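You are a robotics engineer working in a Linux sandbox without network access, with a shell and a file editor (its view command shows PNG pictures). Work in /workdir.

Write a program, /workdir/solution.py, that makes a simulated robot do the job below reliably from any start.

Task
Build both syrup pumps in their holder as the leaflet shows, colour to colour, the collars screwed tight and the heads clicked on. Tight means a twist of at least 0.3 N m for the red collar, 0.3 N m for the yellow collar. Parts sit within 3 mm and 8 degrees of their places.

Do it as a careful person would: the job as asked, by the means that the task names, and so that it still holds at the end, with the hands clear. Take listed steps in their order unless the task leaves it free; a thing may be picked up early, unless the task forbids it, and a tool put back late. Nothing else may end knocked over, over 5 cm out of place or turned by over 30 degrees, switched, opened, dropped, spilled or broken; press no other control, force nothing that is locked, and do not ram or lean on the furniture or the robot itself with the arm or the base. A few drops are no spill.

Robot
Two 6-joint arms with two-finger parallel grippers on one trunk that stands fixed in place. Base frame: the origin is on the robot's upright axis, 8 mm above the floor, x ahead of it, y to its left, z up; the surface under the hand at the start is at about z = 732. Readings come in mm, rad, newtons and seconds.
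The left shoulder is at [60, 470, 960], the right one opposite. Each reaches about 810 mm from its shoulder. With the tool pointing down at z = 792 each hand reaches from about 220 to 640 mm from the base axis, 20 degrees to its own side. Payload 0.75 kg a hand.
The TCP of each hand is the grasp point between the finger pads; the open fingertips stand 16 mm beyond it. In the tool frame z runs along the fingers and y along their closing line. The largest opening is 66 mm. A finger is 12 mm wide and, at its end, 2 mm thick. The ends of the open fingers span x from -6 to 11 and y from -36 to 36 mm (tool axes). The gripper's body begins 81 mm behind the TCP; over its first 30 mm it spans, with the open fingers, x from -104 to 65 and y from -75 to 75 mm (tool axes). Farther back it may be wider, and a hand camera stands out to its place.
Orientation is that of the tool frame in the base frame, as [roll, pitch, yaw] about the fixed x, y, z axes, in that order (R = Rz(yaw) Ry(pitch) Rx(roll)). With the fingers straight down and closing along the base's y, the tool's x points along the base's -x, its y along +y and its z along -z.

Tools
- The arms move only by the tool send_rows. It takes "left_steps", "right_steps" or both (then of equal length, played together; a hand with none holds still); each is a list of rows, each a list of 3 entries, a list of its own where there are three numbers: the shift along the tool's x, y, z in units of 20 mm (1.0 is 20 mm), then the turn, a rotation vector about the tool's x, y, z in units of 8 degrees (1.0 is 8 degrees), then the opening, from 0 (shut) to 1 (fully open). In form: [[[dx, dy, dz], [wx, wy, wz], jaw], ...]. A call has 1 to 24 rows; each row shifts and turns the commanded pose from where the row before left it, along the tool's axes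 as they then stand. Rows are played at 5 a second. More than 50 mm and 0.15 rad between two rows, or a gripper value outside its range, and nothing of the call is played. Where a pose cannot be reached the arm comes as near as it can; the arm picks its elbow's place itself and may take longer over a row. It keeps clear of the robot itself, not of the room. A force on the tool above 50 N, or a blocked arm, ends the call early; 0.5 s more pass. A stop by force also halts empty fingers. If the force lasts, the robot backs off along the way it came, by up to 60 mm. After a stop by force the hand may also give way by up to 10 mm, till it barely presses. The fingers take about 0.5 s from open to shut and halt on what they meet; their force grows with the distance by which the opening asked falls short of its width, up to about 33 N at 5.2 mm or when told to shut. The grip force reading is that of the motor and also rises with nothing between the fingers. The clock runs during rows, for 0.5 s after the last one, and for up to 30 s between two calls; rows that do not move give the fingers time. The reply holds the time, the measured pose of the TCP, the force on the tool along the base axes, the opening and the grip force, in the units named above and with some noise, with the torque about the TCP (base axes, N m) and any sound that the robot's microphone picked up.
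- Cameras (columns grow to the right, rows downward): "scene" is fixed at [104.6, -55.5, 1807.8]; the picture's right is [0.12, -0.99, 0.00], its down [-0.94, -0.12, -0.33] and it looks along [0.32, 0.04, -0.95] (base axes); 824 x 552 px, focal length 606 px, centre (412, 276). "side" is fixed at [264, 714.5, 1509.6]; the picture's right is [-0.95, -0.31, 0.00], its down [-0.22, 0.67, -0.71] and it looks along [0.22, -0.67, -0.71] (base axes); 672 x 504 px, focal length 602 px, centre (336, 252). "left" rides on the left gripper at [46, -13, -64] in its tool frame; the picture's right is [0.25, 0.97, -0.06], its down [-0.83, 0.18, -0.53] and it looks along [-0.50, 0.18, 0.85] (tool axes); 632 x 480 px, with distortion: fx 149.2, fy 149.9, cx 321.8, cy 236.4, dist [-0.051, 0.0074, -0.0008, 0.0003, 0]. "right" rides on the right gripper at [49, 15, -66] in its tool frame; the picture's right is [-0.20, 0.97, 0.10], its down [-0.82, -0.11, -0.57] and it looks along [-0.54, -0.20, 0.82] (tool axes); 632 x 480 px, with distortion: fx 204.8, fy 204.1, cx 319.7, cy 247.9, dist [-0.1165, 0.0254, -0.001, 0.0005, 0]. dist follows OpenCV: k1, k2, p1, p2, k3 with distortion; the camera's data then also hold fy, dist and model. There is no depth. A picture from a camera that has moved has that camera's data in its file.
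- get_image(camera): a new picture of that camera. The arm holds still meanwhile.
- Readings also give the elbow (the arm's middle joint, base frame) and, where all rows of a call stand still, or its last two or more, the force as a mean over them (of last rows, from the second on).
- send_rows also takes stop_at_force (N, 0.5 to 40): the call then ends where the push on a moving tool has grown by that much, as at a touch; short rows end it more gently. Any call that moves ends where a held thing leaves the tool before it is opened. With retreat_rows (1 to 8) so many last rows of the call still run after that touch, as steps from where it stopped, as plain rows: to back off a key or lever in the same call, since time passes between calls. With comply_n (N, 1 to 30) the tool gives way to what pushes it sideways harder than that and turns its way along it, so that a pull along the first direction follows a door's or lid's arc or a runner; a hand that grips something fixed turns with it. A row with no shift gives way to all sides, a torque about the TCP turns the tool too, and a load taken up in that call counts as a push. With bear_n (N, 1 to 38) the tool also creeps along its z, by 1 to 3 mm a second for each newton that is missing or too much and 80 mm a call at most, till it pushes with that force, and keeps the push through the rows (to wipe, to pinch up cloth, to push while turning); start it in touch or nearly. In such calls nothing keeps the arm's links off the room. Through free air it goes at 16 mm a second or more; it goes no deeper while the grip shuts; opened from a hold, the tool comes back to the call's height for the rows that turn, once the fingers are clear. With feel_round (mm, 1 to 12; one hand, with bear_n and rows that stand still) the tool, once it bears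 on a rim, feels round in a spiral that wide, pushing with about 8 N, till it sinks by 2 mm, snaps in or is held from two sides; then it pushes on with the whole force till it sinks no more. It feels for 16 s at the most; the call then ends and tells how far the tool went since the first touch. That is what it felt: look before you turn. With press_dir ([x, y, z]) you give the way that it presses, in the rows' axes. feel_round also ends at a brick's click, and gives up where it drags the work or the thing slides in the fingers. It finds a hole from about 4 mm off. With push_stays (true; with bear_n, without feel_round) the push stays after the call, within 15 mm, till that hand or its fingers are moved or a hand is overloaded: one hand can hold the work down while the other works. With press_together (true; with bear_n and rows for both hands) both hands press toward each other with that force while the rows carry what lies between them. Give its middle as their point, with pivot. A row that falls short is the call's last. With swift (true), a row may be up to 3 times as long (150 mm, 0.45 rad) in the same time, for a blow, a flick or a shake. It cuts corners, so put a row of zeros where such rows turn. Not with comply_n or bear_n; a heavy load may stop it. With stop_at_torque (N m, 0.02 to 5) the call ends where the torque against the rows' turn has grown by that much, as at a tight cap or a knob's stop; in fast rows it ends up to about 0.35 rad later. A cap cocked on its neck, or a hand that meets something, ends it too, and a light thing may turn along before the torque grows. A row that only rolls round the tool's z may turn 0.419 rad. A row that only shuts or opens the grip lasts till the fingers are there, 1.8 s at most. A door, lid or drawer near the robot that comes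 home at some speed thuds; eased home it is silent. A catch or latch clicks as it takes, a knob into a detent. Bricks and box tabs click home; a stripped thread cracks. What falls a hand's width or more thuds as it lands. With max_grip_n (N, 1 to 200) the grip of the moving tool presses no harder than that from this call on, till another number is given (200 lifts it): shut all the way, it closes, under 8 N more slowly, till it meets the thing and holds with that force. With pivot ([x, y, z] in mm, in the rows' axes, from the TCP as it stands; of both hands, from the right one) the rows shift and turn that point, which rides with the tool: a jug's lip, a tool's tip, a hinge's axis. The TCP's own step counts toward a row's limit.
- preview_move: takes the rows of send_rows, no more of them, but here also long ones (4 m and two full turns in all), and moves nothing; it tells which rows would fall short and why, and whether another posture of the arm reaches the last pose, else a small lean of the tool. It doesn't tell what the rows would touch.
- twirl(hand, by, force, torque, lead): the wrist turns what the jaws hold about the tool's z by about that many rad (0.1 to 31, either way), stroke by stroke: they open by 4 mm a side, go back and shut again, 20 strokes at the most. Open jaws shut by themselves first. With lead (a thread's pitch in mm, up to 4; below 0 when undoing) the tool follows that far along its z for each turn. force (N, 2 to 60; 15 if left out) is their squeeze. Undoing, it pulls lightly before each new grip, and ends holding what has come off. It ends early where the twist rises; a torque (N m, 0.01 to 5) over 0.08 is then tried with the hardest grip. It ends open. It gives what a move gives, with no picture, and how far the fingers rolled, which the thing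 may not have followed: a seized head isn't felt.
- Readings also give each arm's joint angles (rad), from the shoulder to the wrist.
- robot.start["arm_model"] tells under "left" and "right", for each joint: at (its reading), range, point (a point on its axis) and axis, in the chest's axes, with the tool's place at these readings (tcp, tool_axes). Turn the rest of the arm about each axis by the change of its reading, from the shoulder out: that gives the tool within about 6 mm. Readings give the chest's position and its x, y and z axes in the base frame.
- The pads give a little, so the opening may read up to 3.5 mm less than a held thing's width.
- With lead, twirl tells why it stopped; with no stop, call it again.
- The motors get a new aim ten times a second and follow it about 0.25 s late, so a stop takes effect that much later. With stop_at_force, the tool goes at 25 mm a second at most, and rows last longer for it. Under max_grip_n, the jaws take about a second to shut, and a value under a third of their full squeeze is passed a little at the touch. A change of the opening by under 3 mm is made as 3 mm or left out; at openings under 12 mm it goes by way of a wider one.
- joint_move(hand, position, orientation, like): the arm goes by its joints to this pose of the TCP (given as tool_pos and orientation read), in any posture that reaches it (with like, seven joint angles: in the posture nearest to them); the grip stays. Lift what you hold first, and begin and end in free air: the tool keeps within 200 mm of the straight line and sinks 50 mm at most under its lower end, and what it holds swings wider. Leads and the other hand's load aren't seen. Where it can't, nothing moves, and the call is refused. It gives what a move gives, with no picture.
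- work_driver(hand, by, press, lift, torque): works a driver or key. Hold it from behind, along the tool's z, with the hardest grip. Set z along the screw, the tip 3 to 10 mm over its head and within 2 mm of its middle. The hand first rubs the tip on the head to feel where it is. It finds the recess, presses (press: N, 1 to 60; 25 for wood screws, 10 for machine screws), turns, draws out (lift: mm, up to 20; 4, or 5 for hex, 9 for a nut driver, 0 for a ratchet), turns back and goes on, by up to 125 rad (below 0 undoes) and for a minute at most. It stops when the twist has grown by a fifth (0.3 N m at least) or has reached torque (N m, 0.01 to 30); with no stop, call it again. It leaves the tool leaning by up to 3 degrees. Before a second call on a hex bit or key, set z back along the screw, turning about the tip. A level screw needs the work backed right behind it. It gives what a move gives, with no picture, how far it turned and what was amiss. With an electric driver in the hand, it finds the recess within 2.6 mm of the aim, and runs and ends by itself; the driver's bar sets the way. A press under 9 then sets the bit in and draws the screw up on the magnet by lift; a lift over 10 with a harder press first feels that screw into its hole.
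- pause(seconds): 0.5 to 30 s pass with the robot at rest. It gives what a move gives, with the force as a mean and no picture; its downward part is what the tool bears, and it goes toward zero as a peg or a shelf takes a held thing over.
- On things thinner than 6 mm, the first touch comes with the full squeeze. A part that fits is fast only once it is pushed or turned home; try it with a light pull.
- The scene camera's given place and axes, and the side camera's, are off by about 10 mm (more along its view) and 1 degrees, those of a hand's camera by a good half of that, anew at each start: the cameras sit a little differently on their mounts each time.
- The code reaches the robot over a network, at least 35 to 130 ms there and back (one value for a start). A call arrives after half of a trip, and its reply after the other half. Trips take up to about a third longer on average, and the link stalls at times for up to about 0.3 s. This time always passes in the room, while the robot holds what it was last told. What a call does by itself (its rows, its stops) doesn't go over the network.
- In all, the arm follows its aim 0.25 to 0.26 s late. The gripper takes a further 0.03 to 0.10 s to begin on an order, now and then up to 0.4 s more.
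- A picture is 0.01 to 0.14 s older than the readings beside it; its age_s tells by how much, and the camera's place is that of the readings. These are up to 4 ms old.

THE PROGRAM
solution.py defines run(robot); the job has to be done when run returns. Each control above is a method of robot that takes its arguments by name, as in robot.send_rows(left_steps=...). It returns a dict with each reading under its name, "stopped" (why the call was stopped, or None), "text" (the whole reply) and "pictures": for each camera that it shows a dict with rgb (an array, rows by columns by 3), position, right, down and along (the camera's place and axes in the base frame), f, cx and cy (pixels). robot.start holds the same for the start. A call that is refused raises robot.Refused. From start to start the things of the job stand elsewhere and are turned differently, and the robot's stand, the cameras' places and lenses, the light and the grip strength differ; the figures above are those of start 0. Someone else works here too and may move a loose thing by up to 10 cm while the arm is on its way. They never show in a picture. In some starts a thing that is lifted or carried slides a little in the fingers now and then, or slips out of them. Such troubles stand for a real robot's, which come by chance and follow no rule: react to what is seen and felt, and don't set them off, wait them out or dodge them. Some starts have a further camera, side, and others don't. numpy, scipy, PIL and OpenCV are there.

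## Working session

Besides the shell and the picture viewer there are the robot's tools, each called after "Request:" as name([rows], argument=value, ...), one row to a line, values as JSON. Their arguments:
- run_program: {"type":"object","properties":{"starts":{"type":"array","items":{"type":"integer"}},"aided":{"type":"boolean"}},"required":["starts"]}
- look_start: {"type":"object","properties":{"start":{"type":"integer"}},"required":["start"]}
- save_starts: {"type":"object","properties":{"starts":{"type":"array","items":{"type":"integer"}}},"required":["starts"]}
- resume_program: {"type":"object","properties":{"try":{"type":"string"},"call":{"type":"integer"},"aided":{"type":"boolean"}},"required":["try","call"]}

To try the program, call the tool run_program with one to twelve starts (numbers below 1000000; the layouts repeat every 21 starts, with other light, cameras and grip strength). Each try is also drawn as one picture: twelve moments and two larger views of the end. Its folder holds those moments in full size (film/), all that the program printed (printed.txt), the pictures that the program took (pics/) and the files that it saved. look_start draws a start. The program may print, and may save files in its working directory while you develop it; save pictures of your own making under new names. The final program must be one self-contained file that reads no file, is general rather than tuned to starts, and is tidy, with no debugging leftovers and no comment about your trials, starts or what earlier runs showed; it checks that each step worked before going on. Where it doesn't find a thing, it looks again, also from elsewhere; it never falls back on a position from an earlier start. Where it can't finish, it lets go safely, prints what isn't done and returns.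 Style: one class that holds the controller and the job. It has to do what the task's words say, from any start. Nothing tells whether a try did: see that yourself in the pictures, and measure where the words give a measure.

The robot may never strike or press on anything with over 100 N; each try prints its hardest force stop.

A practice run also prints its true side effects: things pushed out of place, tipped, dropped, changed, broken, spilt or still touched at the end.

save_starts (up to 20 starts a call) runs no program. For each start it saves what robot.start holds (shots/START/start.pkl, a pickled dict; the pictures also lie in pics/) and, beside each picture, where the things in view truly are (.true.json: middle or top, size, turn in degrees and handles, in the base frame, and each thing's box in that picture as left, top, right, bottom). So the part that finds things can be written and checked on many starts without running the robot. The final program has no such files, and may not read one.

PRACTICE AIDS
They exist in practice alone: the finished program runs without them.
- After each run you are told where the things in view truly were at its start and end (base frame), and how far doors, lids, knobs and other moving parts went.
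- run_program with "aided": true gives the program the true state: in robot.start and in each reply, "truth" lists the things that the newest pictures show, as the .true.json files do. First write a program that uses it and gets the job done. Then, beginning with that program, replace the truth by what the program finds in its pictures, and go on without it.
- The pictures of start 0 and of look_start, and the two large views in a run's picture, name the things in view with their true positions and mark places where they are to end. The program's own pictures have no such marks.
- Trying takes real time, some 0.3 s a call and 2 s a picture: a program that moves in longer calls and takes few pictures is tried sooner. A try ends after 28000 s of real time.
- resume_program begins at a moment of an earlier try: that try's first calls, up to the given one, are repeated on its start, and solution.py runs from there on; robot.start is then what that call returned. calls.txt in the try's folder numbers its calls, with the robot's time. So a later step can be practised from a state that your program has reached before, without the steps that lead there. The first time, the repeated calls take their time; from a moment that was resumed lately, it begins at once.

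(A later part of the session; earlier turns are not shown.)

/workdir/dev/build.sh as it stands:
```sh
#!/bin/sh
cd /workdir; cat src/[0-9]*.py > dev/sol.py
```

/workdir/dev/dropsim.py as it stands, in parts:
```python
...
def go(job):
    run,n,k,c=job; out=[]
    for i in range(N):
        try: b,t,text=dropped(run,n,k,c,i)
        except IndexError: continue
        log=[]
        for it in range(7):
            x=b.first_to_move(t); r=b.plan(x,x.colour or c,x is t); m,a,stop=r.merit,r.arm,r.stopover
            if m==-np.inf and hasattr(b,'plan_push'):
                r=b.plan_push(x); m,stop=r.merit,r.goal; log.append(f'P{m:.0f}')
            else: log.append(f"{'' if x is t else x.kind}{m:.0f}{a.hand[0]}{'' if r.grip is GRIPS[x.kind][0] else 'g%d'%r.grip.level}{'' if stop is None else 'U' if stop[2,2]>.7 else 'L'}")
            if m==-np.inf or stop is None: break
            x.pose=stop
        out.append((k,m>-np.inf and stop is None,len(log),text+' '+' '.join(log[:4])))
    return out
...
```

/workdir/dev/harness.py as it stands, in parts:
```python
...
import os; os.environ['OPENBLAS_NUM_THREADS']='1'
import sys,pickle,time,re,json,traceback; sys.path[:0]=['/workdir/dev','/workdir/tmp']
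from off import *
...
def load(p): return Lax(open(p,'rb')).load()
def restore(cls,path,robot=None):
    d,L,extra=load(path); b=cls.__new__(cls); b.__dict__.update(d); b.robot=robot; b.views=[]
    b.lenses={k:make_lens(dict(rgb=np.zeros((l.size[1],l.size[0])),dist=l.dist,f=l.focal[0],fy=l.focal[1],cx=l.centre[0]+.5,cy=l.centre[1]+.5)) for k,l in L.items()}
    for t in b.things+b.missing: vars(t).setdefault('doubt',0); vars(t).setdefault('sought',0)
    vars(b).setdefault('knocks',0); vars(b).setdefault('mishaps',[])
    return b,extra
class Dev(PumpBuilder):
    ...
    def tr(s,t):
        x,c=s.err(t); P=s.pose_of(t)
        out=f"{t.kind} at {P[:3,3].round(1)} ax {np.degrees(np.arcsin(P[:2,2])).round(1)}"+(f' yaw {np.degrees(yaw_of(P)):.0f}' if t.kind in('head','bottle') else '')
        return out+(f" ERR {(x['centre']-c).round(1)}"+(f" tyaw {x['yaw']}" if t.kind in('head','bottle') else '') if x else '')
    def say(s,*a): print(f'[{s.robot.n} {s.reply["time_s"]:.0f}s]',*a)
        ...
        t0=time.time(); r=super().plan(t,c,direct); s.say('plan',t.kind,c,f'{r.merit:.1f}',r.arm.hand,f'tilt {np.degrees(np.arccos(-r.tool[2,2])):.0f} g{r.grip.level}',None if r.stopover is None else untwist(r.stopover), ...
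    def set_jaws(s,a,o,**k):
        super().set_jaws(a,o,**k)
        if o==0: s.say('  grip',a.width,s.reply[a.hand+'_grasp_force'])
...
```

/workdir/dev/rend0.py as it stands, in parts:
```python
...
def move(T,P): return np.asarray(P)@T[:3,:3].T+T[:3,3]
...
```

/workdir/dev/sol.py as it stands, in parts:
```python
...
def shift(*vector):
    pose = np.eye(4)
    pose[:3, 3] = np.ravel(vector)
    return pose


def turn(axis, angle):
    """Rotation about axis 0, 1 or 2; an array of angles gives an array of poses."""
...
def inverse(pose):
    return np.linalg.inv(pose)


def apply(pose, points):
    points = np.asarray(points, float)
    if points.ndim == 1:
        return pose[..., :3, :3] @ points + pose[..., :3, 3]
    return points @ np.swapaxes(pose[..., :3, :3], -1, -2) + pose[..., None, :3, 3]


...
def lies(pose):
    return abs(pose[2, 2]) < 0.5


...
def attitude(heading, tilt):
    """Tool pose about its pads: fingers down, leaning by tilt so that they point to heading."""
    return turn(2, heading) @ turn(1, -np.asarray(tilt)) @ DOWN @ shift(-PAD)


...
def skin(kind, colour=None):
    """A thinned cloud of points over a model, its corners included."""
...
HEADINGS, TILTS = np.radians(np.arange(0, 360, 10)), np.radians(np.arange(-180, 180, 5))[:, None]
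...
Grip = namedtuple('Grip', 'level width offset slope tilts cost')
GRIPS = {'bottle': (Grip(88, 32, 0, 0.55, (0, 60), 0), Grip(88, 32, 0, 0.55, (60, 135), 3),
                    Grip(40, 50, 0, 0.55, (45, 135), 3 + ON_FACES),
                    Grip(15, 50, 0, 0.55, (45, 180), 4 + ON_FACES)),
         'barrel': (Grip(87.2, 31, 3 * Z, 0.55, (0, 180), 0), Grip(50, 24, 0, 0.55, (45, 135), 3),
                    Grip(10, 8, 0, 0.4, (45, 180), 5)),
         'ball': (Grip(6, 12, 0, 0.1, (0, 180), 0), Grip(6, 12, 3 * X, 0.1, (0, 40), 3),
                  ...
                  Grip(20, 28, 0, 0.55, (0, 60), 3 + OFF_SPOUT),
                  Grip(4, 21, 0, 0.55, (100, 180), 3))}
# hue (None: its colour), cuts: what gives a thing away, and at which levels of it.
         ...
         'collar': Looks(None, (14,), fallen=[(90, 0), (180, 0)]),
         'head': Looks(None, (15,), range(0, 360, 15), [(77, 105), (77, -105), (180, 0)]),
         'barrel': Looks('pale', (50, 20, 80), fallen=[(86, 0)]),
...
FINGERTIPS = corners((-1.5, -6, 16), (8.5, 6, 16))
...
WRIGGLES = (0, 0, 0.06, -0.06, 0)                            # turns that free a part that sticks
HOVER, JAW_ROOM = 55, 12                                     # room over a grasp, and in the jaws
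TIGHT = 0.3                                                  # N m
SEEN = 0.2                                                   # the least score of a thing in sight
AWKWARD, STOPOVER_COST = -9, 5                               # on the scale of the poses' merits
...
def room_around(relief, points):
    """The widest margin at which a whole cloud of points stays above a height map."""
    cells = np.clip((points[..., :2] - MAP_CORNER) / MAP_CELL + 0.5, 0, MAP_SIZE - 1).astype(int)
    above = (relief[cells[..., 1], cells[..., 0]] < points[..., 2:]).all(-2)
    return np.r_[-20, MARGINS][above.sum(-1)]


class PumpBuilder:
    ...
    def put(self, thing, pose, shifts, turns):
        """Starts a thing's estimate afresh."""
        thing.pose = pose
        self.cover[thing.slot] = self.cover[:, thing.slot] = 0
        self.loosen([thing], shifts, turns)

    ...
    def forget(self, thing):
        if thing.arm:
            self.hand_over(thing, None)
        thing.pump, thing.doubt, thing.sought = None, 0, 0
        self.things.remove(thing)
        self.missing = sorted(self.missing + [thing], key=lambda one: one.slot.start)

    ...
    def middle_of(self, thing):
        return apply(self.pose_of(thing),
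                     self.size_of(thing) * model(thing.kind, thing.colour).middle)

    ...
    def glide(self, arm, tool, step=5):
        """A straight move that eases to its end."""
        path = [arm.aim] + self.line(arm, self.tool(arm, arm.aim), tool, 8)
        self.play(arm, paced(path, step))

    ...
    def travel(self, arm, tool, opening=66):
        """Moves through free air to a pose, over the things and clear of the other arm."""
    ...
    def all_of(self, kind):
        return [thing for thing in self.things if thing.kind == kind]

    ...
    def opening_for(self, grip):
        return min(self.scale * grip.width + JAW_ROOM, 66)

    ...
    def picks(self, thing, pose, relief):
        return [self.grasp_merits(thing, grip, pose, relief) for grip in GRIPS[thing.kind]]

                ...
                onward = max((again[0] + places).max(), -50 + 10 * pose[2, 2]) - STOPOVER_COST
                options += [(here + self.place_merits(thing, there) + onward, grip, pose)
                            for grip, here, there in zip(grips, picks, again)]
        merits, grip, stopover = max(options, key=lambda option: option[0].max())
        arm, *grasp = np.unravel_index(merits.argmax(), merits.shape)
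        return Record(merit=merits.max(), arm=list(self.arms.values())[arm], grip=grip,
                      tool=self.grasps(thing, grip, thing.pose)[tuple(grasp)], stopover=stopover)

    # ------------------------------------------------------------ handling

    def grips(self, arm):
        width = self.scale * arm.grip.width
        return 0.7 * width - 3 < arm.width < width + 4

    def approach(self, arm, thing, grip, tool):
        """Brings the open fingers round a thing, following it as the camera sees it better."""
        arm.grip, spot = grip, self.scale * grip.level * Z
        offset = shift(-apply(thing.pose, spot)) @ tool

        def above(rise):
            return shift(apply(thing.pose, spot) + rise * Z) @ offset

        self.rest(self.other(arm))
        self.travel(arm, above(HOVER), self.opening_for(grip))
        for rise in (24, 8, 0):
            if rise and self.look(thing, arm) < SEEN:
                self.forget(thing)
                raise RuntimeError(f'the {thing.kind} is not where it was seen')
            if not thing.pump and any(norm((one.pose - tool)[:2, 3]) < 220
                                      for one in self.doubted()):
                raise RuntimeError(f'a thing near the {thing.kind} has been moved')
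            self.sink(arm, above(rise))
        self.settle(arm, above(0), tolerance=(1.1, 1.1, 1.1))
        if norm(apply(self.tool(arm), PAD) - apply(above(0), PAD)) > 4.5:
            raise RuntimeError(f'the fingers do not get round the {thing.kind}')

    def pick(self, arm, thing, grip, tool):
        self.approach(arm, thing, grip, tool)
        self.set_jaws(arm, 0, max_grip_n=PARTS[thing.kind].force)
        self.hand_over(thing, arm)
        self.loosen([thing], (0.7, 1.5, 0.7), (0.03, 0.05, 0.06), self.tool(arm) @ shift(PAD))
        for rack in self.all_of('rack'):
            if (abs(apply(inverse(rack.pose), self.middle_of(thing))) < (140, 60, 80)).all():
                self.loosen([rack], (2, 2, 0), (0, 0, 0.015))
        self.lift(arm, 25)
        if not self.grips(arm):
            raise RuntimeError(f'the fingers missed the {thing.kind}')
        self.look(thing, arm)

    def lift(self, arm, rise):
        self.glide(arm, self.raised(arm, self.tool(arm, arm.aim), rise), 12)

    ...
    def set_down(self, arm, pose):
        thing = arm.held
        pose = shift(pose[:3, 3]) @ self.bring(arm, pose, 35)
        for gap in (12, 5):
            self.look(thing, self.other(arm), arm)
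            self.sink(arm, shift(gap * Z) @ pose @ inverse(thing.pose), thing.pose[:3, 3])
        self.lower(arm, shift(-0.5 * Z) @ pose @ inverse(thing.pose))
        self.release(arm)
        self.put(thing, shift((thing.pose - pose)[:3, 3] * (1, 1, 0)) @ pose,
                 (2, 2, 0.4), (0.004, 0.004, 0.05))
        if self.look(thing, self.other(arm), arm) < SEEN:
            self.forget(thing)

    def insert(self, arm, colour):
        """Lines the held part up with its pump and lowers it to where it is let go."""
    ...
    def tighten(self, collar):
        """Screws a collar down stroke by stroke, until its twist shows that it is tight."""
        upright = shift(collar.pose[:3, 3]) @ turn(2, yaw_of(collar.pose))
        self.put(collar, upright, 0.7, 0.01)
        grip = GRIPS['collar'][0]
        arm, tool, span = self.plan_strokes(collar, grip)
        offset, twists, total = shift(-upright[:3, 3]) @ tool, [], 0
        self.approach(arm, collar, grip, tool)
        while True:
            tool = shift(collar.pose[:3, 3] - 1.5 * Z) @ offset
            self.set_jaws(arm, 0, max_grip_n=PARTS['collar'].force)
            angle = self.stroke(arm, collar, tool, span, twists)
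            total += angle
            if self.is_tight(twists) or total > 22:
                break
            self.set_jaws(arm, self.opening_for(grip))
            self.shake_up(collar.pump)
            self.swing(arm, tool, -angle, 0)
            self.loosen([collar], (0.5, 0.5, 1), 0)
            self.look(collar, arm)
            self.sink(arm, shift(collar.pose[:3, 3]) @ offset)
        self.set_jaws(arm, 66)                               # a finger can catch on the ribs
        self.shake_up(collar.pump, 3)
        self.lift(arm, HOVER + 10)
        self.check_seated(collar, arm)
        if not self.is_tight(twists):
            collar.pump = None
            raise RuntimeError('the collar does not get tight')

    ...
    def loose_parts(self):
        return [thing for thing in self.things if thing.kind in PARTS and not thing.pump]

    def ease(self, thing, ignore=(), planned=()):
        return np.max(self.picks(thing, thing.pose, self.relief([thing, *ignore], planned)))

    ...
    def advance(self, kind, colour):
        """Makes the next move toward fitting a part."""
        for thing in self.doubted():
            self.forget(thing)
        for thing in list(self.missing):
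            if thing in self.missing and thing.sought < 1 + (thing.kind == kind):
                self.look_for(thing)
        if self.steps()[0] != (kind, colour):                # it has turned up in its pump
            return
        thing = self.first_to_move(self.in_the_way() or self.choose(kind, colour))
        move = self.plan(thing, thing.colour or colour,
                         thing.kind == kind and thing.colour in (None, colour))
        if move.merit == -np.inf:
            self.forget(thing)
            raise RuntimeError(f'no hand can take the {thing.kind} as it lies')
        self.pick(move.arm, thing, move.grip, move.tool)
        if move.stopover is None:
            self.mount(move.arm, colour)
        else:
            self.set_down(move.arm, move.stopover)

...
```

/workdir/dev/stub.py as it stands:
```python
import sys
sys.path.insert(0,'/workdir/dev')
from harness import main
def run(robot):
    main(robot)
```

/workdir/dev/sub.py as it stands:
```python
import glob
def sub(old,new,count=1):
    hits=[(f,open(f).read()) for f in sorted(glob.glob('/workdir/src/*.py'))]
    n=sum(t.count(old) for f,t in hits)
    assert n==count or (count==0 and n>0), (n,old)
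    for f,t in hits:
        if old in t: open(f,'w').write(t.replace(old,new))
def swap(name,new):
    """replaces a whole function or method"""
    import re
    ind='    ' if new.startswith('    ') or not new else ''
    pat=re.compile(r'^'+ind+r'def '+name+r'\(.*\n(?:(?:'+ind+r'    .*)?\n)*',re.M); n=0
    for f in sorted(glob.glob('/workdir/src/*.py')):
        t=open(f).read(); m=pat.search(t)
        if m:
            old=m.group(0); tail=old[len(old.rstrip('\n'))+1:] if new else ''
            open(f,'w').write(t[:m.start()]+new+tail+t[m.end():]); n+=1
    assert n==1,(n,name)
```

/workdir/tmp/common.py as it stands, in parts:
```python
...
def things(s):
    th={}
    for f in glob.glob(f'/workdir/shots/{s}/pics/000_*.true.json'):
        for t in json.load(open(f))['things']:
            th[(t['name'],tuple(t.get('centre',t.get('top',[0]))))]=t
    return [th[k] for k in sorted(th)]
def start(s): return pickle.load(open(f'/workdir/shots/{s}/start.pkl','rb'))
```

Request:
resume_program(try="049_start113", call=320, aided=true)

```text
start 113: the program ran to its end; ended at 1183 s after 222 calls; force stops 0; side effects: none; picture: runs/053_start113/film.png
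truly, at the start (base frame, mm): strawberry bottle middle [377.0, 185.0, 791.0], turned -7.0 degrees; pump barrel middle [297.0, 293.0, 793.0], turned -108.0 degrees; valve ball middle [563.0, 215.0, 770.0], turned -69.0 degrees; pump spring middle [632.0, 371.0, 760.0], turned -2.0 degrees; pump plunger middle [624.0, 155.0, 770.0], turned 174.0 degrees; mango bottle middle [630.0, -176.0, 801.0], turned 55.0 degrees; pump barrel middle [542.0, -428.0, 793.0], turned 79.0 degrees; pump spring middle [637.0, -14.0, 760.0], turned 143.0 degrees; pump plunger middle [499.0, -232.0, 770.0], turned 2.0 degrees; red collar middle [493.0, 473.0, 759.0], turned 84.0 degrees; red pump head middle [331.0, -363.0, 756.0], turned 178.0 degrees; yellow collar middle [454.0, -125.0, 759.0], turned -130.0 degrees; yellow pump head middle [771.0, 396.0, 756.0], turned 4.0 degrees
truly, at the end (base frame, mm): strawberry bottle middle [538.0, 91.0, 795.0], turned 4.0 degrees; pump barrel middle [538.0, 90.0, 805.0], turned -157.0 degrees; pump spring middle [632.0, 371.0, 760.0], turned -2.0 degrees; pump plunger middle [624.0, 155.0, 770.0], turned 174.0 degrees; mango bottle middle [545.0, -5.0, 795.0], turned 94.0 degrees; pump barrel middle [545.0, -6.0, 805.0], turned -158.0 degrees; valve ball middle [570.0, -84.0, 751.0], turned 92.0 degrees; pump spring middle [578.0, 43.0, 757.0], turned -116.0 degrees; pump plunger middle [499.0, -232.0, 770.0], turned 2.0 degrees; red collar middle [493.0, 473.0, 759.0], turned 84.0 degrees; red pump head middle [331.0, -363.0, 756.0], turned 178.0 degrees; yellow collar middle [454.0, -125.0, 759.0], turned -130.0 degrees; yellow pump head middle [771.0, 396.0, 756.0], turned 4.0 degrees; drying rack middle [533.0, 292.0, 762.0],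 turned -69.0 degrees
```

```bash
cd /workdir && cp dev/sol.py solution.py; grep "STOP\|trying\|!! \|built\|Stopped\|Error\|plan ball\|plan spring\|MISSING" runs/053_start113/log.txt | tr -s ' ' | cut -c1-130 | uniq | head -32
```

```text
[40 696s] find 0.00 barrel MISSING
[40 696s] find 0.00 ball MISSING
[40 696s] plan ball yellow -inf left tilt 180 g6 None 0.9s
yellow ball: no hand can take the ball as it lies; trying again
[40 696s] !! look_for ball [576. -93. 0.]
[54 757s] plan ball yellow -inf left tilt 180 g6 None 0.9s
yellow ball: no hand can take the ball as it lies; trying again
[54 757s] !! look_for ball [576. -93. 0.]
[68 792s] plan ball yellow -inf left tilt 180 g6 None 0.9s
yellow ball: no hand can take the ball as it lies; trying again
[68 792s] !! look_for ball [576. -93. -0.]
[82 828s] plan ball yellow -inf left tilt 180 g6 None 0.9s
yellow ball: no hand can take the ball as it lies; trying again
[82 828s] !! look_for ball [576. -93. -0.]
[96 863s] plan ball yellow -inf left tilt 180 g6 None 1.0s
yellow ball: no hand can take the ball as it lies; trying again
[96 863s] !! look_for ball [576. -93. 0.]
[110 899s] plan ball yellow -inf left tilt 180 g6 None 0.9s
yellow ball: no hand can take the ball as it lies; trying again
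[110 899s] !! look_for ball [576. -92. 0.]
[124 934s] plan ball yellow -inf left tilt 180 g6 None 0.9s
yellow ball: no hand can take the ball as it lies; trying again
[124 934s] !! look_for ball [576. -92. -0.]
[138 970s] plan ball yellow -inf left tilt 180 g6 None 0.9s
yellow ball: no hand can take the ball as it lies; trying again
[138 970s] !! look_for ball [576. -92. 0.]
[152 1005s] plan ball yellow -inf left tilt 180 g6 None 0.9s
yellow ball: no hand can take the ball as it lies; trying again
[152 1005s] !! look_for ball [576. -92. -0.]
[166 1040s] plan ball yellow -inf left tilt 180 g6 None 0.9s
yellow ball: no hand can take the ball as it lies; trying again
[166 1040s] !! look_for ball [576. -92. 0.]
```

```bash
cd /workdir && export OPENBLAS_NUM_THREADS=1 && python - <<'E'
import sys; sys.path.insert(0,'/workdir/dev')
from sub import sub
sub("[(77, 105), (77, -105), (180, 0)]","[(90, 110), (90, -110), (180, 0)]")
sub("Grip(4, 21, 0, 0.55, (100, 180), 3)","Grip(2, 21, 0, 0.55, (100, 180), 3)")
sub("""        self.put(thing, shift((thing.pose - pose)[:3, 3] * (1, 1, 0)) @ pose,
                 (2, 2, 0.4), (0.004, 0.004, 0.05))
""","""        lean = 0.1 if lies(pose) else 0.004
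        self.put(thing, shift((thing.pose - pose)[:3, 3] * (1, 1, 0)) @ pose,
                 (2, 2, 0.4 + 10 * lean), (lean, lean, 0.05))
""")
sub("""    # ------------------------------------------------------------ handling
""",'''    def plan_push(self, thing):
        """The best way for the shut fingers to push a thing to where it can be taken."""
        crowded, relief, middle = self.relief(), self.relief([thing]), self.middle_of(thing)
        cloud = apply(thing.pose, self.scale * skin(thing.kind, thing.colour)) - middle
        hands = attitude(HEADINGS, TILTS)
        tips = apply(hands, FINGERTIPS)
        hands[..., :2, 3] -= tips[..., :2].mean(-2)
        hands[..., 2, 3] += cloud[:, 2].min() + 3 - tips[..., 2].min(-1)
        best = Record(merit=-np.inf)
        for way in turn(2, HEADINGS[::2])[:, :3, 0]:
            track = middle + cloud / 2 + np.linspace(0 * way, PUSH * way, 9)[:, None]
            if room_around(relief, track).min() < 0:
                continue
            tools = shift(middle + ((cloud @ way).min() - 10) * way) @ hands
            goal = shift(PUSH * way) @ thing.pose
            gain = max(np.max(self.picks(thing, goal, relief)), -40 - 10 * way[0])
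            for arm in self.arms.values():
                merits = self.merits(arm, tools, 0, crowded, HOVER)
                for share in (0.4, 0.8, 1.2):
                    merits = np.minimum(merits, self.merits(
                        arm, shift(share * PUSH * way) @ tools, 0, relief, HOVER, merits > -np.inf))
                if merits.max() + gain > best.merit:
                    best = Record(merit=merits.max() + gain, arm=arm, way=way,
                                  tool=tools.reshape(-1, 4, 4)[merits.argmax()])
        return best

    # ------------------------------------------------------------ handling
''')
sub("""HOVER, JAW_ROOM = 55, 12                                     # room over a grasp, and in the jaws
""","""HOVER, JAW_ROOM = 55, 12                                     # room over a grasp, and in the jaws
PUSH = 35                                                    # how far a cornered part is pushed
""")
sub('''    def approach(self, arm, thing, grip, tool):
        """Brings the open fingers round a thing, following it as the camera sees it better."""
        arm.grip, spot = grip, self.scale * grip.level * Z
''','''    def approach(self, arm, thing, grip, tool, opening):
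        """Brings the fingers down to a thing, following it as the camera sees it better."""
        arm.grip, spot = grip, self.scale * grip.level * Z
''')
sub("self.travel(arm, above(HOVER), self.opening_for(grip))","self.travel(arm, above(HOVER), opening)")
sub("self.approach(arm, thing, grip, tool)","self.approach(arm, thing, grip, tool, self.opening_for(grip))")
sub("self.approach(arm, collar, grip, tool)","self.approach(arm, collar, grip, tool, self.opening_for(grip))")
sub("the fingers do not get round the","the fingers do not get down to the")
sub('''    def lift(self, arm, rise):''','''    def dislodge(self, thing):
        """Pushes a part that no hand can take as it lies.  It then has to be found anew."""
        push = self.plan_push(thing)
        if push.merit == -np.inf:
            self.forget(thing)
            raise RuntimeError(f'no hand can get at the {thing.kind}')
        arm = push.arm
        self.approach(arm, thing, GRIPS[thing.kind][0], push.tool, 1)
        self.glide(arm, shift(1.2 * PUSH * push.way) @ self.tool(arm, arm.aim), 3)
        self.forget(thing)
        self.lift(arm, HOVER)

    def lift(self, arm, rise):''')
sub("""        if move.merit == -np.inf:
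            self.forget(thing)
            raise RuntimeError(f'no hand can take the {thing.kind} as it lies')
        self.pick""","""        if move.merit == -np.inf:
            self.dislodge(thing)
            return
        self.pick""")
s=open('dev/dropsim.py').read()
s=s.replace("m,stop=r.merit,r.goal;","m=r.merit; stop=shift(PUSH*r.way)@x.pose if m>-np.inf else None;")
open('dev/dropsim.py','w').write(s)
s=open('dev/harness.py').read()
s=s.replace("    def set_jaws(s,a,o,**k):","""    def plan_push(s,t):
        t0=time.time(); r=super().plan_push(t); s.say('!! PUSH',s.tr(t),f'{r.merit:.1f}',*((r.arm.hand,r.way.round(2),r.tool[:3,2].round(2)) if r.merit>-np.inf else ()),f'{time.time()-t0:.1f}s'); return r
    def set_jaws(s,a,o,**k):""")
open('dev/harness.py','w').write(s)
E
sh dev/build.sh; awk 'length>100' dev/sol.py; cat > /tmp/t1.py <<'E'
import sys; sys.path.insert(0,'/workdir/dev')
from harness import *
b,_=restore(PumpBuilder,'/workdir/runs/053_start113/ck_54.pkl')
t=b.missing.pop(); b.things.append(t); print(t.kind,len(b.missing))
for t in [t]+b.all_of('spring'):
  for k in range(4):
    e=b.ease(t); print(t.kind,b.middle_of(t).round(),'ease',e)
    if e>-np.inf: break
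    t0=time.time(); r=b.plan_push(t); print(r.merit,time.time()-t0)
    if r.merit==-np.inf: break
    print(r.arm.hand,r.way.round(2),r.tool[:3,2].round(2)); t.pose=shift(PUSH*r.way)@t.pose
E
python /tmp/t1.py; time SHOW=9 python dev/dropsim.py ball spring barrel
```

```text
ball 0
ball [576. -93.   6.] ease -inf
-30.954074449721837 0.9748656749725342
right [0.5  0.87 0.  ] [ 0.5   0.29 -0.82]
ball [594. -62.   6.] ease -17.568405585702955
spring [640. 361.  14.] ease -0.4355687729190087
spring [585.  33.  11.] ease -inf
-inf 0.773306131362915
ball 48 ok 37 [(1, 33), (2, 2), (3, 2)]
   t87 197 ball 1 [570. 44.] rel[49. 43.] p0 h0 room0 holder P-inf
   t89 171 ball 1 [764. -64.] rel[ 218. -102.] p0 h0 room10 leaflet P-inf
   t89 207 ball 0 [ 702. -140.] rel[ 160. -181.] p0 h10 room0 rack P-inf
   t90 189 ball 0 [714. -44.] rel[218. -87.] p0 h0 room0 leaflet P-inf
   t91 198 ball 1 [706. -94.] rel[ 199. -188.] p0 h0 room32 None P-inf
   t91 225 ball 1 [629. 13.] rel[132. -74.] p0 h0 room32 None P-inf
   t92 223 ball 1 [733. 42.] rel[197. -9.] p0 h0 room16 leaflet P-inf
   t93 194 ball 1 [607. -8.] rel[ 99. -92.] p0 h0 room0 leaflet P-inf
   t95 190 ball 1 [689. -77.] rel[ 202. -275.] p0 h0 room32 None P-inf
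spring 48 ok 44 [(1, 35), (2, 8), (3, 1)]
   106 237 spring 1 [621. 118.] rel[ 95. 158.] p1 h0 room2 collar P-45 P-39 P-37 P-inf
   106 271 spring 1 [597. 28.] rel[80. 66.] p1 h0 room16 holder P-inf
   t88 279 spring 1 [802. -29.] rel[ 300. -157.] p1 h0 room0 leaflet P-inf
   t95 246 spring 1 [561. 127.] rel[ 60. -79.] p1 h0 room6 holder P-inf
barrel 48 ok 44 [(1, 30), (2, 14)]
   t89 108 barrel 1 [723. -55.] rel[177. -94.] p1 h0 room24 None P-inf
   t89 139 barrel 1 [669. -77.] rel[ 125. -119.] p1 h0 room0 rack P-45 P-inf
   t92 128 barrel 0 [200. 201.] rel[-326. 181.] p1 h0 room0 holder P-40 P-inf
   t96 154 barrel 1 [683. -45.] rel[ 160. -112.] p1 h0 room2 leaflet P-inf
real	2m26.379s
user	4m43.438s
sys	0m3.858s
```

```bash
cd /workdir && export OPENBLAS_NUM_THREADS=1 && cat > /tmp/t1.py <<'E'
import sys; sys.path.insert(0,'/workdir/dev')
from harness import *
b,_=restore(PumpBuilder,'/workdir/runs/053_start113/ck_54.pkl')
b.things=[t for t in b.things if not t.pump]
t=b.all_of('spring')[1]; print((inverse(b.all_of('holder')[0].pose)@t.pose).round(2)[:3], b.scale)
for k in range(4):
    e=b.ease(t); print(t.kind,b.middle_of(t).round(),'ease',e)
    if e>-np.inf: break
    t0=time.time(); r=b.plan_push(t); print(r.merit,time.time()-t0)
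    if r.merit==-np.inf: break
    print(r.arm.hand,r.way.round(2),r.tool[:3,2].round(2)); t.pose=shift(PUSH*r.way)@t.pose
s=pickle.load(open('/workdir/shots/0/start.pkl','rb')) if os.path.exists('/workdir/shots/0/start.pkl') else pickle.load(open(sorted(__import__('glob').glob('/workdir/shots/*/start.pkl'))[0],'rb'))
m=s['arm_model']['left']; print([j['range'] for j in (m['joints'] if isinstance(m,dict) else m)])
E
python /tmp/t1.py
```

```text
[[-0.02  0.47  0.88 24.79]
 [-0.04  0.88 -0.47  2.74]
 [-1.   -0.04  0.   10.47]] 0.9708805284679087
spring [585.  33.  11.] ease -inf
-inf 0.855534553527832Traceback (most recent call last):
  File "/tmp/t1.py", line 13, in <module>
    m=s['arm_model']['left']; print([j['range'] for j in (m['joints'] if isinstance(m,dict) else m)])
                                                          ~^^^^^^^^^^
KeyError: 'joints'
```

```bash
cd /workdir && export OPENBLAS_NUM_THREADS=1 && python - <<'E'
import sys; sys.path.insert(0,'/workdir/dev')
from sub import sub
sub("""        hands = attitude(HEADINGS, TILTS)
""","""        hands = attitude(HEADINGS, TILTS)[:, :, None] @ turn(2, HEADINGS[:18:3])
""")
sub("hands[..., 2, 3] += cloud[:, 2].min() + 3 - tips[..., 2].min(-1)","hands[..., 2, 3] -= tips[..., 2].min(-1) + 2.5")
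sub("((cloud @ way).min() - 10) * way","((cloud @ way).min() - 9) * way")
sub("and later < self.ease(thing, self.loose_parts()) - 1):","and later <= self.ease(thing, self.loose_parts()) - 1):")
E
sh dev/build.sh; awk 'length>100' dev/sol.py; sed -i "s/^m=s\['arm_model'\].*/m=s['arm_model']['left']; print(m['range'] if 'range' in m else m.keys())/" /tmp/t1.py; python /tmp/t1.py;  time SHOW=9 python dev/dropsim.py ball spring barrel
```

```text
[[-0.02  0.47  0.88 24.79]
 [-0.04  0.88 -0.47  2.74]
 [-1.   -0.04  0.   10.47]] 0.9708805284679087
spring [585.  33.  11.] ease -inf
-9.707653161320188 3.462442636489868
left [1. 0. 0.] [ 0.56 -0.1  -0.82]
spring [620.  33.  11.] ease -4.917963894432736
[[-3.05433, 3.05433], [-1.81514, 1.22173], [0.0, 0.0], [0.03491, 3.10669], [-3.05433, 3.05433], [-1.8326, 2.19911], [-3.05433, 3.05433]]
ball 48 ok 38 [(1, 33), (2, 2), (3, 3)]
   t87 197 ball 1 [570. 44.] rel[49. 43.] p0 h0 room0 holder P-inf
   t89 171 ball 1 [764. -64.] rel[ 218. -102.] p0 h0 room10 leaflet P-inf
   t89 207 ball 0 [ 702. -140.] rel[ 160. -181.] p0 h10 room0 rack P-inf
   t90 189 ball 0 [714. -44.] rel[218. -87.] p0 h0 room0 leaflet P-inf
   t91 198 ball 1 [706. -94.] rel[ 199. -188.] p0 h0 room32 None P-inf
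   t91 225 ball 1 [629. 13.] rel[132. -74.] p0 h0 room32 None P-inf
   t92 223 ball 1 [733. 42.] rel[197. -9.] p0 h0 room16 leaflet P-inf
   t95 190 ball 1 [689. -77.] rel[ 202. -275.] p0 h0 room32 None P-inf
   t95 217 ball 0 [734. 24.] rel[ 239. -170.] p0 h0 room4 leaflet P-inf
spring 48 ok 46 [(1, 35), (2, 8), (3, 2), (5, 1)]
   106 271 spring 1 [597. 28.] rel[80. 66.] p1 h0 room16 holder P-inf
   t88 279 spring 1 [802. -29.] rel[ 300. -157.] p1 h0 room0 leaflet P-inf
barrel 48 ok 44 [(1, 30), (2, 14)]
   t89 108 barrel 1 [723. -55.] rel[177. -94.] p1 h0 room24 None P-inf
   t89 139 barrel 1 [669. -77.] rel[ 125. -119.] p1 h0 room0 rack P-39 P-39 P-40 P-inf
   t92 128 barrel 0 [200. 201.] rel[-326. 181.] p1 h0 room0 holder P-40 P-inf
   t96 154 barrel 1 [683. -45.] rel[ 160. -112.] p1 h0 room2 leaflet P-40 P-43 P-inf
real	3m8.367s
user	6m4.621s
sys	0m6.719s
```

```bash
cd /workdir && cp dev/stub.py solution.py
```

```text
(no output)
```

Request:
resume_program(try="049_start113", call=320, aided=true)

```text
start 113: the program ran to its end; ended at 1345 s after 244 calls; force stops 0; side effects: none; picture: runs/054_start113/film.png
truly, at the start (base frame, mm): strawberry bottle middle [377.0, 185.0, 791.0], turned -7.0 degrees; pump barrel middle [297.0, 293.0, 793.0], turned -108.0 degrees; valve ball middle [563.0, 215.0, 770.0], turned -69.0 degrees; pump spring middle [632.0, 371.0, 760.0], turned -2.0 degrees; pump plunger middle [624.0, 155.0, 770.0], turned 174.0 degrees; mango bottle middle [630.0, -176.0, 801.0], turned 55.0 degrees; pump barrel middle [542.0, -428.0, 793.0], turned 79.0 degrees; pump spring middle [637.0, -14.0, 760.0], turned 143.0 degrees; pump plunger middle [499.0, -232.0, 770.0], turned 2.0 degrees; red collar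 middle [493.0, 473.0, 759.0], turned 84.0 degrees; red pump head middle [331.0, -363.0, 756.0], turned 178.0 degrees; yellow collar middle [454.0, -125.0, 759.0], turned -130.0 degrees; yellow pump head middle [771.0, 396.0, 756.0], turned 4.0 degrees
truly, at the end (base frame, mm): strawberry bottle middle [538.0, 91.0, 795.0], turned 4.0 degrees; pump barrel middle [538.0, 90.0, 805.0], turned -157.0 degrees; pump spring middle [632.0, 371.0, 760.0], turned -2.0 degrees; pump plunger middle [624.0, 155.0, 770.0], turned 174.0 degrees; mango bottle middle [545.0, -5.0, 795.0], turned 94.0 degrees; pump barrel middle [545.0, -6.0, 805.0], turned -158.0 degrees; valve ball middle [537.0, -105.0, 751.0], turned 117.0 degrees; pump spring middle [578.0, 43.0, 757.0], turned -116.0 degrees; pump plunger middle [499.0, -232.0, 770.0], turned 2.0 degrees; red collar middle [493.0, 473.0, 759.0], turned 84.0 degrees; red pump head middle [331.0, -363.0, 756.0], turned 178.0 degrees; yellow collar middle [454.0, -125.0, 759.0], turned -130.0 degrees; yellow pump head middle [771.0, 396.0, 756.0], turned 4.0 degrees
```

```bash
cd /workdir && echo '{}' > dev/inject.json; grep "STOP\|trying\|!! P\|built\|Stopped\|Error\|plan ball\|plan spring\|PEEK" runs/054_start113/log.txt | tr -s ' ' | cut -c1-150 | uniq | head -14
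```

```text
[40 696s] plan ball yellow -inf left tilt 180 g6 None 0.8s
[40 696s] !! PUSH ball at [573.8 -93.2 0. ] ax [-0. 0.] ERR [-3.8 9.2 3.7] -13.8 right [-0.77 -0.64 0. ] [ 0.17 0.47 -0.87] 2.6s
[64 779s] plan spring yellow -inf left tilt 91 g22 [360. 0. 0. 0. 0. 0.] 1.5s
[64 779s] !! PUSH spring at [571.1 40.8 11. ] ax [ 62.3 -27.7] ERR [-5.8 8.9 4.8] -inf 2.6s
yellow ball: no hand can get at the spring; trying again
[79 824s] plan spring yellow -inf left tilt 92 g22 [360. 0. 0. 0. 0. 0.] 1.4s
[79 824s] !! PUSH spring at [574. 14.7 12.8] ax [46.3 43.6] ERR [-6.3 18.5 2.4] -inf 2.4s
yellow ball: no hand can get at the spring; trying again
[94 868s] plan spring yellow -inf left tilt 80 g22 [360. 0. 0. 0. 0. 0.] 1.5s
[94 868s] !! PUSH spring at [571.6 39.2 12.9] ax [ 63.9 -23.9] ERR [-6.4 9.6 5.2] -inf 2.8s
yellow ball: no hand can get at the spring; trying again
[109 916s] plan spring yellow -inf left tilt 90 g22 [360. 0. 0. 0. 0. 0.] 1.5s
[109 916s] !! PUSH spring at [574.5 14.2 12.6] ax [46.6 43.4] ERR [-6.9 19. 3.1] -inf 3.0s
yellow ball: no hand can get at the spring; trying again
```

Request:
resume_program(try="049_start113", call=53, aided=true)

```text
start 113: the program ran to its end; ended at 1751 s after 1022 calls; force stops 0; side effects: none; picture: runs/055_start113/film.png
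truly, at the start (base frame, mm): strawberry bottle middle [377.0, 185.0, 791.0], turned -7.0 degrees; pump barrel middle [297.0, 293.0, 793.0], turned -108.0 degrees; valve ball middle [563.0, 215.0, 770.0], turned -69.0 degrees; pump spring middle [632.0, 371.0, 760.0], turned -2.0 degrees; pump plunger middle [624.0, 155.0, 770.0], turned 174.0 degrees; mango bottle middle [630.0, -176.0, 801.0], turned 55.0 degrees; pump barrel middle [542.0, -428.0, 793.0], turned 79.0 degrees; pump spring middle [637.0, -14.0, 760.0], turned 143.0 degrees; pump plunger middle [499.0, -232.0, 770.0], turned 2.0 degrees; red collar middle [493.0, 473.0, 759.0], turned 84.0 degrees; red pump head middle [331.0, -363.0, 756.0], turned 178.0 degrees; yellow collar middle [454.0, -125.0, 759.0], turned -130.0 degrees; yellow pump head middle [771.0, 396.0, 756.0], turned 4.0 degrees
truly, at the end (base frame, mm): strawberry bottle middle [538.0, 91.0, 795.0], turned 3.0 degrees; pump barrel middle [538.0, 91.0, 804.0], turned -160.0 degrees; pump spring middle [538.0, 90.0, 820.0], turned -17.0 degrees; pump plunger middle [538.0, 91.0, 860.0], turned -178.0 degrees; mango bottle middle [544.0, -6.0, 795.0], turned 93.0 degrees; pump barrel middle [544.0, -6.0, 804.0], turned 161.0 degrees; pump spring middle [543.0, -6.0, 820.0], turned -91.0 degrees; pump plunger middle [544.0, -5.0, 860.0], turned 82.0 degrees; red collar middle [538.0, 91.0, 842.0], turned -177.0 degrees; red pump head middle [525.0, 90.0, 886.0], turned -86.0 degrees; yellow collar middle [544.0, -6.0, 842.0], turned 133.0 degrees; yellow pump head middle [531.0, -6.0, 886.0], turned -86.0 degrees; drying rack middle [533.0, 292.0, 762.0], turned -69.0 degrees
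```

```bash
cd /workdir && cp dev/sol.py solution.py; grep "STOP\|trying\|!! \|built\|Stopped\|Error\|-inf" runs/055_start113/log.txt | tr -s ' ' | cut -c1-150 | uniq | head -16
```

```text
[42 220s] plan spring red -inf left tilt 88 g22 [360. 0. 0. 0. 0. 0.] 1.6s
[42 220s] !! PUSH spring at [571.2 44. 10.8] ax [ 60.8 -29.1] ERR [-5.7 6. 5.8] -8.8 left [1. 0. 0.] [ 0.47 -0.17 -0.87] 2.8s
[51 268s] !! look_for spring [571. 44. 11.]
 [146] STOP stopped in row 9 (right hand): the held thing left the tool; the commanded pose is now the measured one
yellow bottle: stopped in row 9 (right hand): the held thing left the tool; the commanded pose is now the measured one; trying again
[149 432s] !! look_for bottle [592. -94. 82.]
[197 520s] !! look_for ball [ 604. -110. 19.]
Both pumps are built.
```

```bash
cd /workdir && cmp dev/sol.py solution.py && echo same && python dev/lint.py; awk 'length>100' solution.py | head; wc -l solution.py; grep -n "def in_the_way" -A40 solution.py
```

```text
same
long model 61
attrs never read {None}
2220 solution.py
2127:    def in_the_way(self):
2128-        """A part that stands in a pocket of the holder, or that the pumps would shut in."""
2129-        pumps = [Record(slot=None, kind=kind, colour=colour, pose=self.seat(kind, colour), arm=None)
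2130-                 for kind in ('bottle', 'collar', 'head') for colour in COLOURS]
2131-        for thing in self.loose_parts():
2132-            cloud = apply(thing.pose, self.scale * skin(thing.kind, thing.colour))
2133-            gap = min(abs(apply(inverse(self.seat('holder', colour)), cloud)[:, :2]).max(1).min()
2134-                      for colour in COLOURS)
2135-            later = self.ease(thing, self.loose_parts(), pumps)
2136-            if thing.kind != 'bottle' and (gap < 36 * self.scale or later < AWKWARD
2137-                                           and later <= self.ease(thing, self.loose_parts()) - 1):
2138-                return thing
2139-        return None
2140-
2141-    def first_to_move(self, thing):
2142-        """The thing itself, or a part next to it that leaves the hand no room."""
2143-        if self.ease(thing) > AWKWARD:
2144-            return thing
2145-        return max([thing] + [one for one in self.loose_parts() if self.ease(one) > -np.inf],
2146-                   key=lambda one: self.ease(thing, [one]) + STOPOVER_COST * (one is thing))
2147-
2148-    def choose(self, kind, colour):
2149-        """The loose part for a pump; of two alike, the one that leaves the better for the other."""
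2150-        loose = [one for one in self.all_of(kind) if not one.pump and one.colour in (None, colour)]
2151-        if not loose:
2152-            raise LookupError(f'a {kind} is not to be found')
2153-        if len(loose) < 2:
2154-            return loose[0]
2155-        colours = sorted(COLOURS, key=lambda one: one != colour)
2156-        return max(loose, loose[::-1], key=lambda pair: sum(
2157-            max(self.plan(*move).merit, -99) for move in zip(pair, colours)))[0]
2158-
2159-    def advance(self, kind, colour):
2160-        """Makes the next move toward fitting a part."""
2161-        for thing in self.doubted():
2162-            self.forget(thing)
2163-        for thing in list(self.missing):
2164-            if thing in self.missing and thing.sought < 1 + (thing.kind == kind):
2165-                self.look_for(thing)
2166-        if self.steps()[0] != (kind, colour):                # it has turned up in its pump
2167-            return
```

```bash
cd /workdir && sed -n 2060,2220p solution.py
```

```text
                break
            self.set_jaws(arm, self.opening_for(grip))
            self.shake_up(collar.pump)
            self.swing(arm, tool, -angle, 0)
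            self.loosen([collar], (0.5, 0.5, 1), 0)
            self.look(collar, arm)
            self.sink(arm, shift(collar.pose[:3, 3]) @ offset)
        self.set_jaws(arm, 66)                               # a finger can catch on the ribs
        self.shake_up(collar.pump, 3)
        self.lift(arm, HOVER + 10)
        self.check_seated(collar, arm)
        if not self.is_tight(twists):
            collar.pump = None
            raise RuntimeError('the collar does not get tight')

    def press(self, arm):
        """Pushes the held head straight down, harder step by step, until it clicks."""
        line = self.tool(arm, arm.aim)
        for _ in range(24):
            rates = jacobian(arm.joints, PAD)
            on_line = self.joints_for(arm, shift((self.tool(arm) - line)[2, 3] * Z) @ line)
            arm.trim = (arm.trim + 0.6 * (on_line - arm.joints) - 1.5 * rates[2] / STIFFNESS
                        - inverse(rates)[:, 2])
            self.play(arm, [arm.aim])
            if self.clicked or arm.force[2] > 42:
                break

    def aim_spout(self, head, arm):
        """Turns the held head, which sits on its plunger, until its spout points the right way."""
        for _ in range(3):
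            self.loosen([head], 0.5, (0.01, 0.01, 0.1))
            self.look(head, self.other(arm), arm)
            error = wrap(yaw_of(self.all_of('holder')[0].pose) - yaw_of(self.pose_of(head)))
            if abs(error) < np.radians(2.5):
                break
            self.swing(arm, self.tool(arm, arm.aim), 0, np.clip(error, -0.3, 0.3))

    def mount(self, arm, colour):
        """Puts the held part into its pump, fastens it and checks the result."""
        thing = arm.held
        self.insert(arm, colour)
        if thing.kind == 'head':
            relaxed = arm.trim
            if not self.clicked:
                self.press(arm)
            arm.trim = relaxed
            self.glide(arm, shift(-self.scale * PARTS['head'].drop * Z) @ self.tool(arm, arm.aim))
            if not self.clicked:
                raise RuntimeError('the head did not click')
            self.aim_spout(thing, arm)
        self.release(arm, HOVER + 10 if thing.kind == 'collar' else 40)
        thing.pump = colour
        if thing.kind == 'barrel':                           # it slides down the rest of the way
            self.put(thing, self.seat('barrel', colour), 1, 0.01)
        if thing.kind in DROPPED_IN:
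            self.check_dropped_in(thing, arm)
        else:
            self.check_seated(thing, arm, 8 * (thing.kind == 'collar'))
        if thing.kind == 'collar':
            self.tighten(thing)

    def loose_parts(self):
        return [thing for thing in self.things if thing.kind in PARTS and not thing.pump]

    def ease(self, thing, ignore=(), planned=()):
        return np.max(self.picks(thing, thing.pose, self.relief([thing, *ignore], planned)))

    def in_the_way(self):
        """A part that stands in a pocket of the holder, or that the pumps would shut in."""
        pumps = [Record(slot=None, kind=kind, colour=colour, pose=self.seat(kind, colour), arm=None)
                 for kind in ('bottle', 'collar', 'head') for colour in COLOURS]
        for thing in self.loose_parts():
            cloud = apply(thing.pose, self.scale * skin(thing.kind, thing.colour))
            gap = min(abs(apply(inverse(self.seat('holder', colour)), cloud)[:, :2]).max(1).min()
                      for colour in COLOURS)
            later = self.ease(thing, self.loose_parts(), pumps)
            if thing.kind != 'bottle' and (gap < 36 * self.scale or later < AWKWARD
                                           and later <= self.ease(thing, self.loose_parts()) - 1):
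                return thing
        return None

    def first_to_move(self, thing):
        """The thing itself, or a part next to it that leaves the hand no room."""
        if self.ease(thing) > AWKWARD:
            return thing
        return max([thing] + [one for one in self.loose_parts() if self.ease(one) > -np.inf],
                   key=lambda one: self.ease(thing, [one]) + STOPOVER_COST * (one is thing))

    def choose(self, kind, colour):
        """The loose part for a pump; of two alike, the one that leaves the better for the other."""
        loose = [one for one in self.all_of(kind) if not one.pump and one.colour in (None, colour)]
        if not loose:
            raise LookupError(f'a {kind} is not to be found')
        if len(loose) < 2:
            return loose[0]
        colours = sorted(COLOURS, key=lambda one: one != colour)
        return max(loose, loose[::-1], key=lambda pair: sum(
            max(self.plan(*move).merit, -99) for move in zip(pair, colours)))[0]

    def advance(self, kind, colour):
        """Makes the next move toward fitting a part."""
        for thing in self.doubted():
            self.forget(thing)
        for thing in list(self.missing):
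            if thing in self.missing and thing.sought < 1 + (thing.kind == kind):
                self.look_for(thing)
        if self.steps()[0] != (kind, colour):                # it has turned up in its pump
            return
        thing = self.first_to_move(self.in_the_way() or self.choose(kind, colour))
        move = self.plan(thing, thing.colour or colour,
                         thing.kind == kind and thing.colour in (None, colour))
        if move.merit == -np.inf:
            self.dislodge(thing)
            return
        self.pick(move.arm, thing, move.grip, move.tool)
        if move.stopover is None:
            self.mount(move.arm, colour)
        else:
            self.set_down(move.arm, move.stopover)

    def steps(self):
        """What is left to fit, in the leaflet's order."""
        return [step for step in itertools.product(ORDER, COLOURS) if not self.fitted(*step)]

    def attempt(self, kind, colour, number):
        """One try at a step.  A part that is still held after two setbacks is gripped anew."""
        held = next((thing for thing in self.things if thing.arm), None)
        try:
            if not held:
                self.advance(kind, colour)
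            elif number % 3 and held.arm.grip is GRIPS[kind][0] and held.colour in (None, colour):
                self.mount(held.arm, colour)
            else:
                self.put_away(held.arm)
        except RuntimeError as setback:
            print(f'{colour} {kind}: {setback}; trying again')
            with suppress(RuntimeError):
                self.recover()

    def build(self):
        """Does the job.  RuntimeError marks a setback worth another try; LookupError ends it."""
        tries, troubles = Counter(), (LookupError, RuntimeError, ValueError, self.robot.Refused)
        try:
            self.survey()
            while self.steps():
                step = self.steps()[0]
                tries[step] += 1
                if tries[step] > 14 or self.knocks > 3:
                    raise LookupError('too many setbacks')
                self.attempt(*step, tries[step])
            print('Both pumps are built.')
        except troubles as trouble:
            print(f'Stopped: {trouble}. Not done:',
                  ', '.join(f'{colour} {kind}' for kind, colour in self.steps()))
        for finish in (self.recover, self.empty_hands, self.withdraw):
            with suppress(*troubles):
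                finish()


def run(robot):
    PumpBuilder(robot).build()
```

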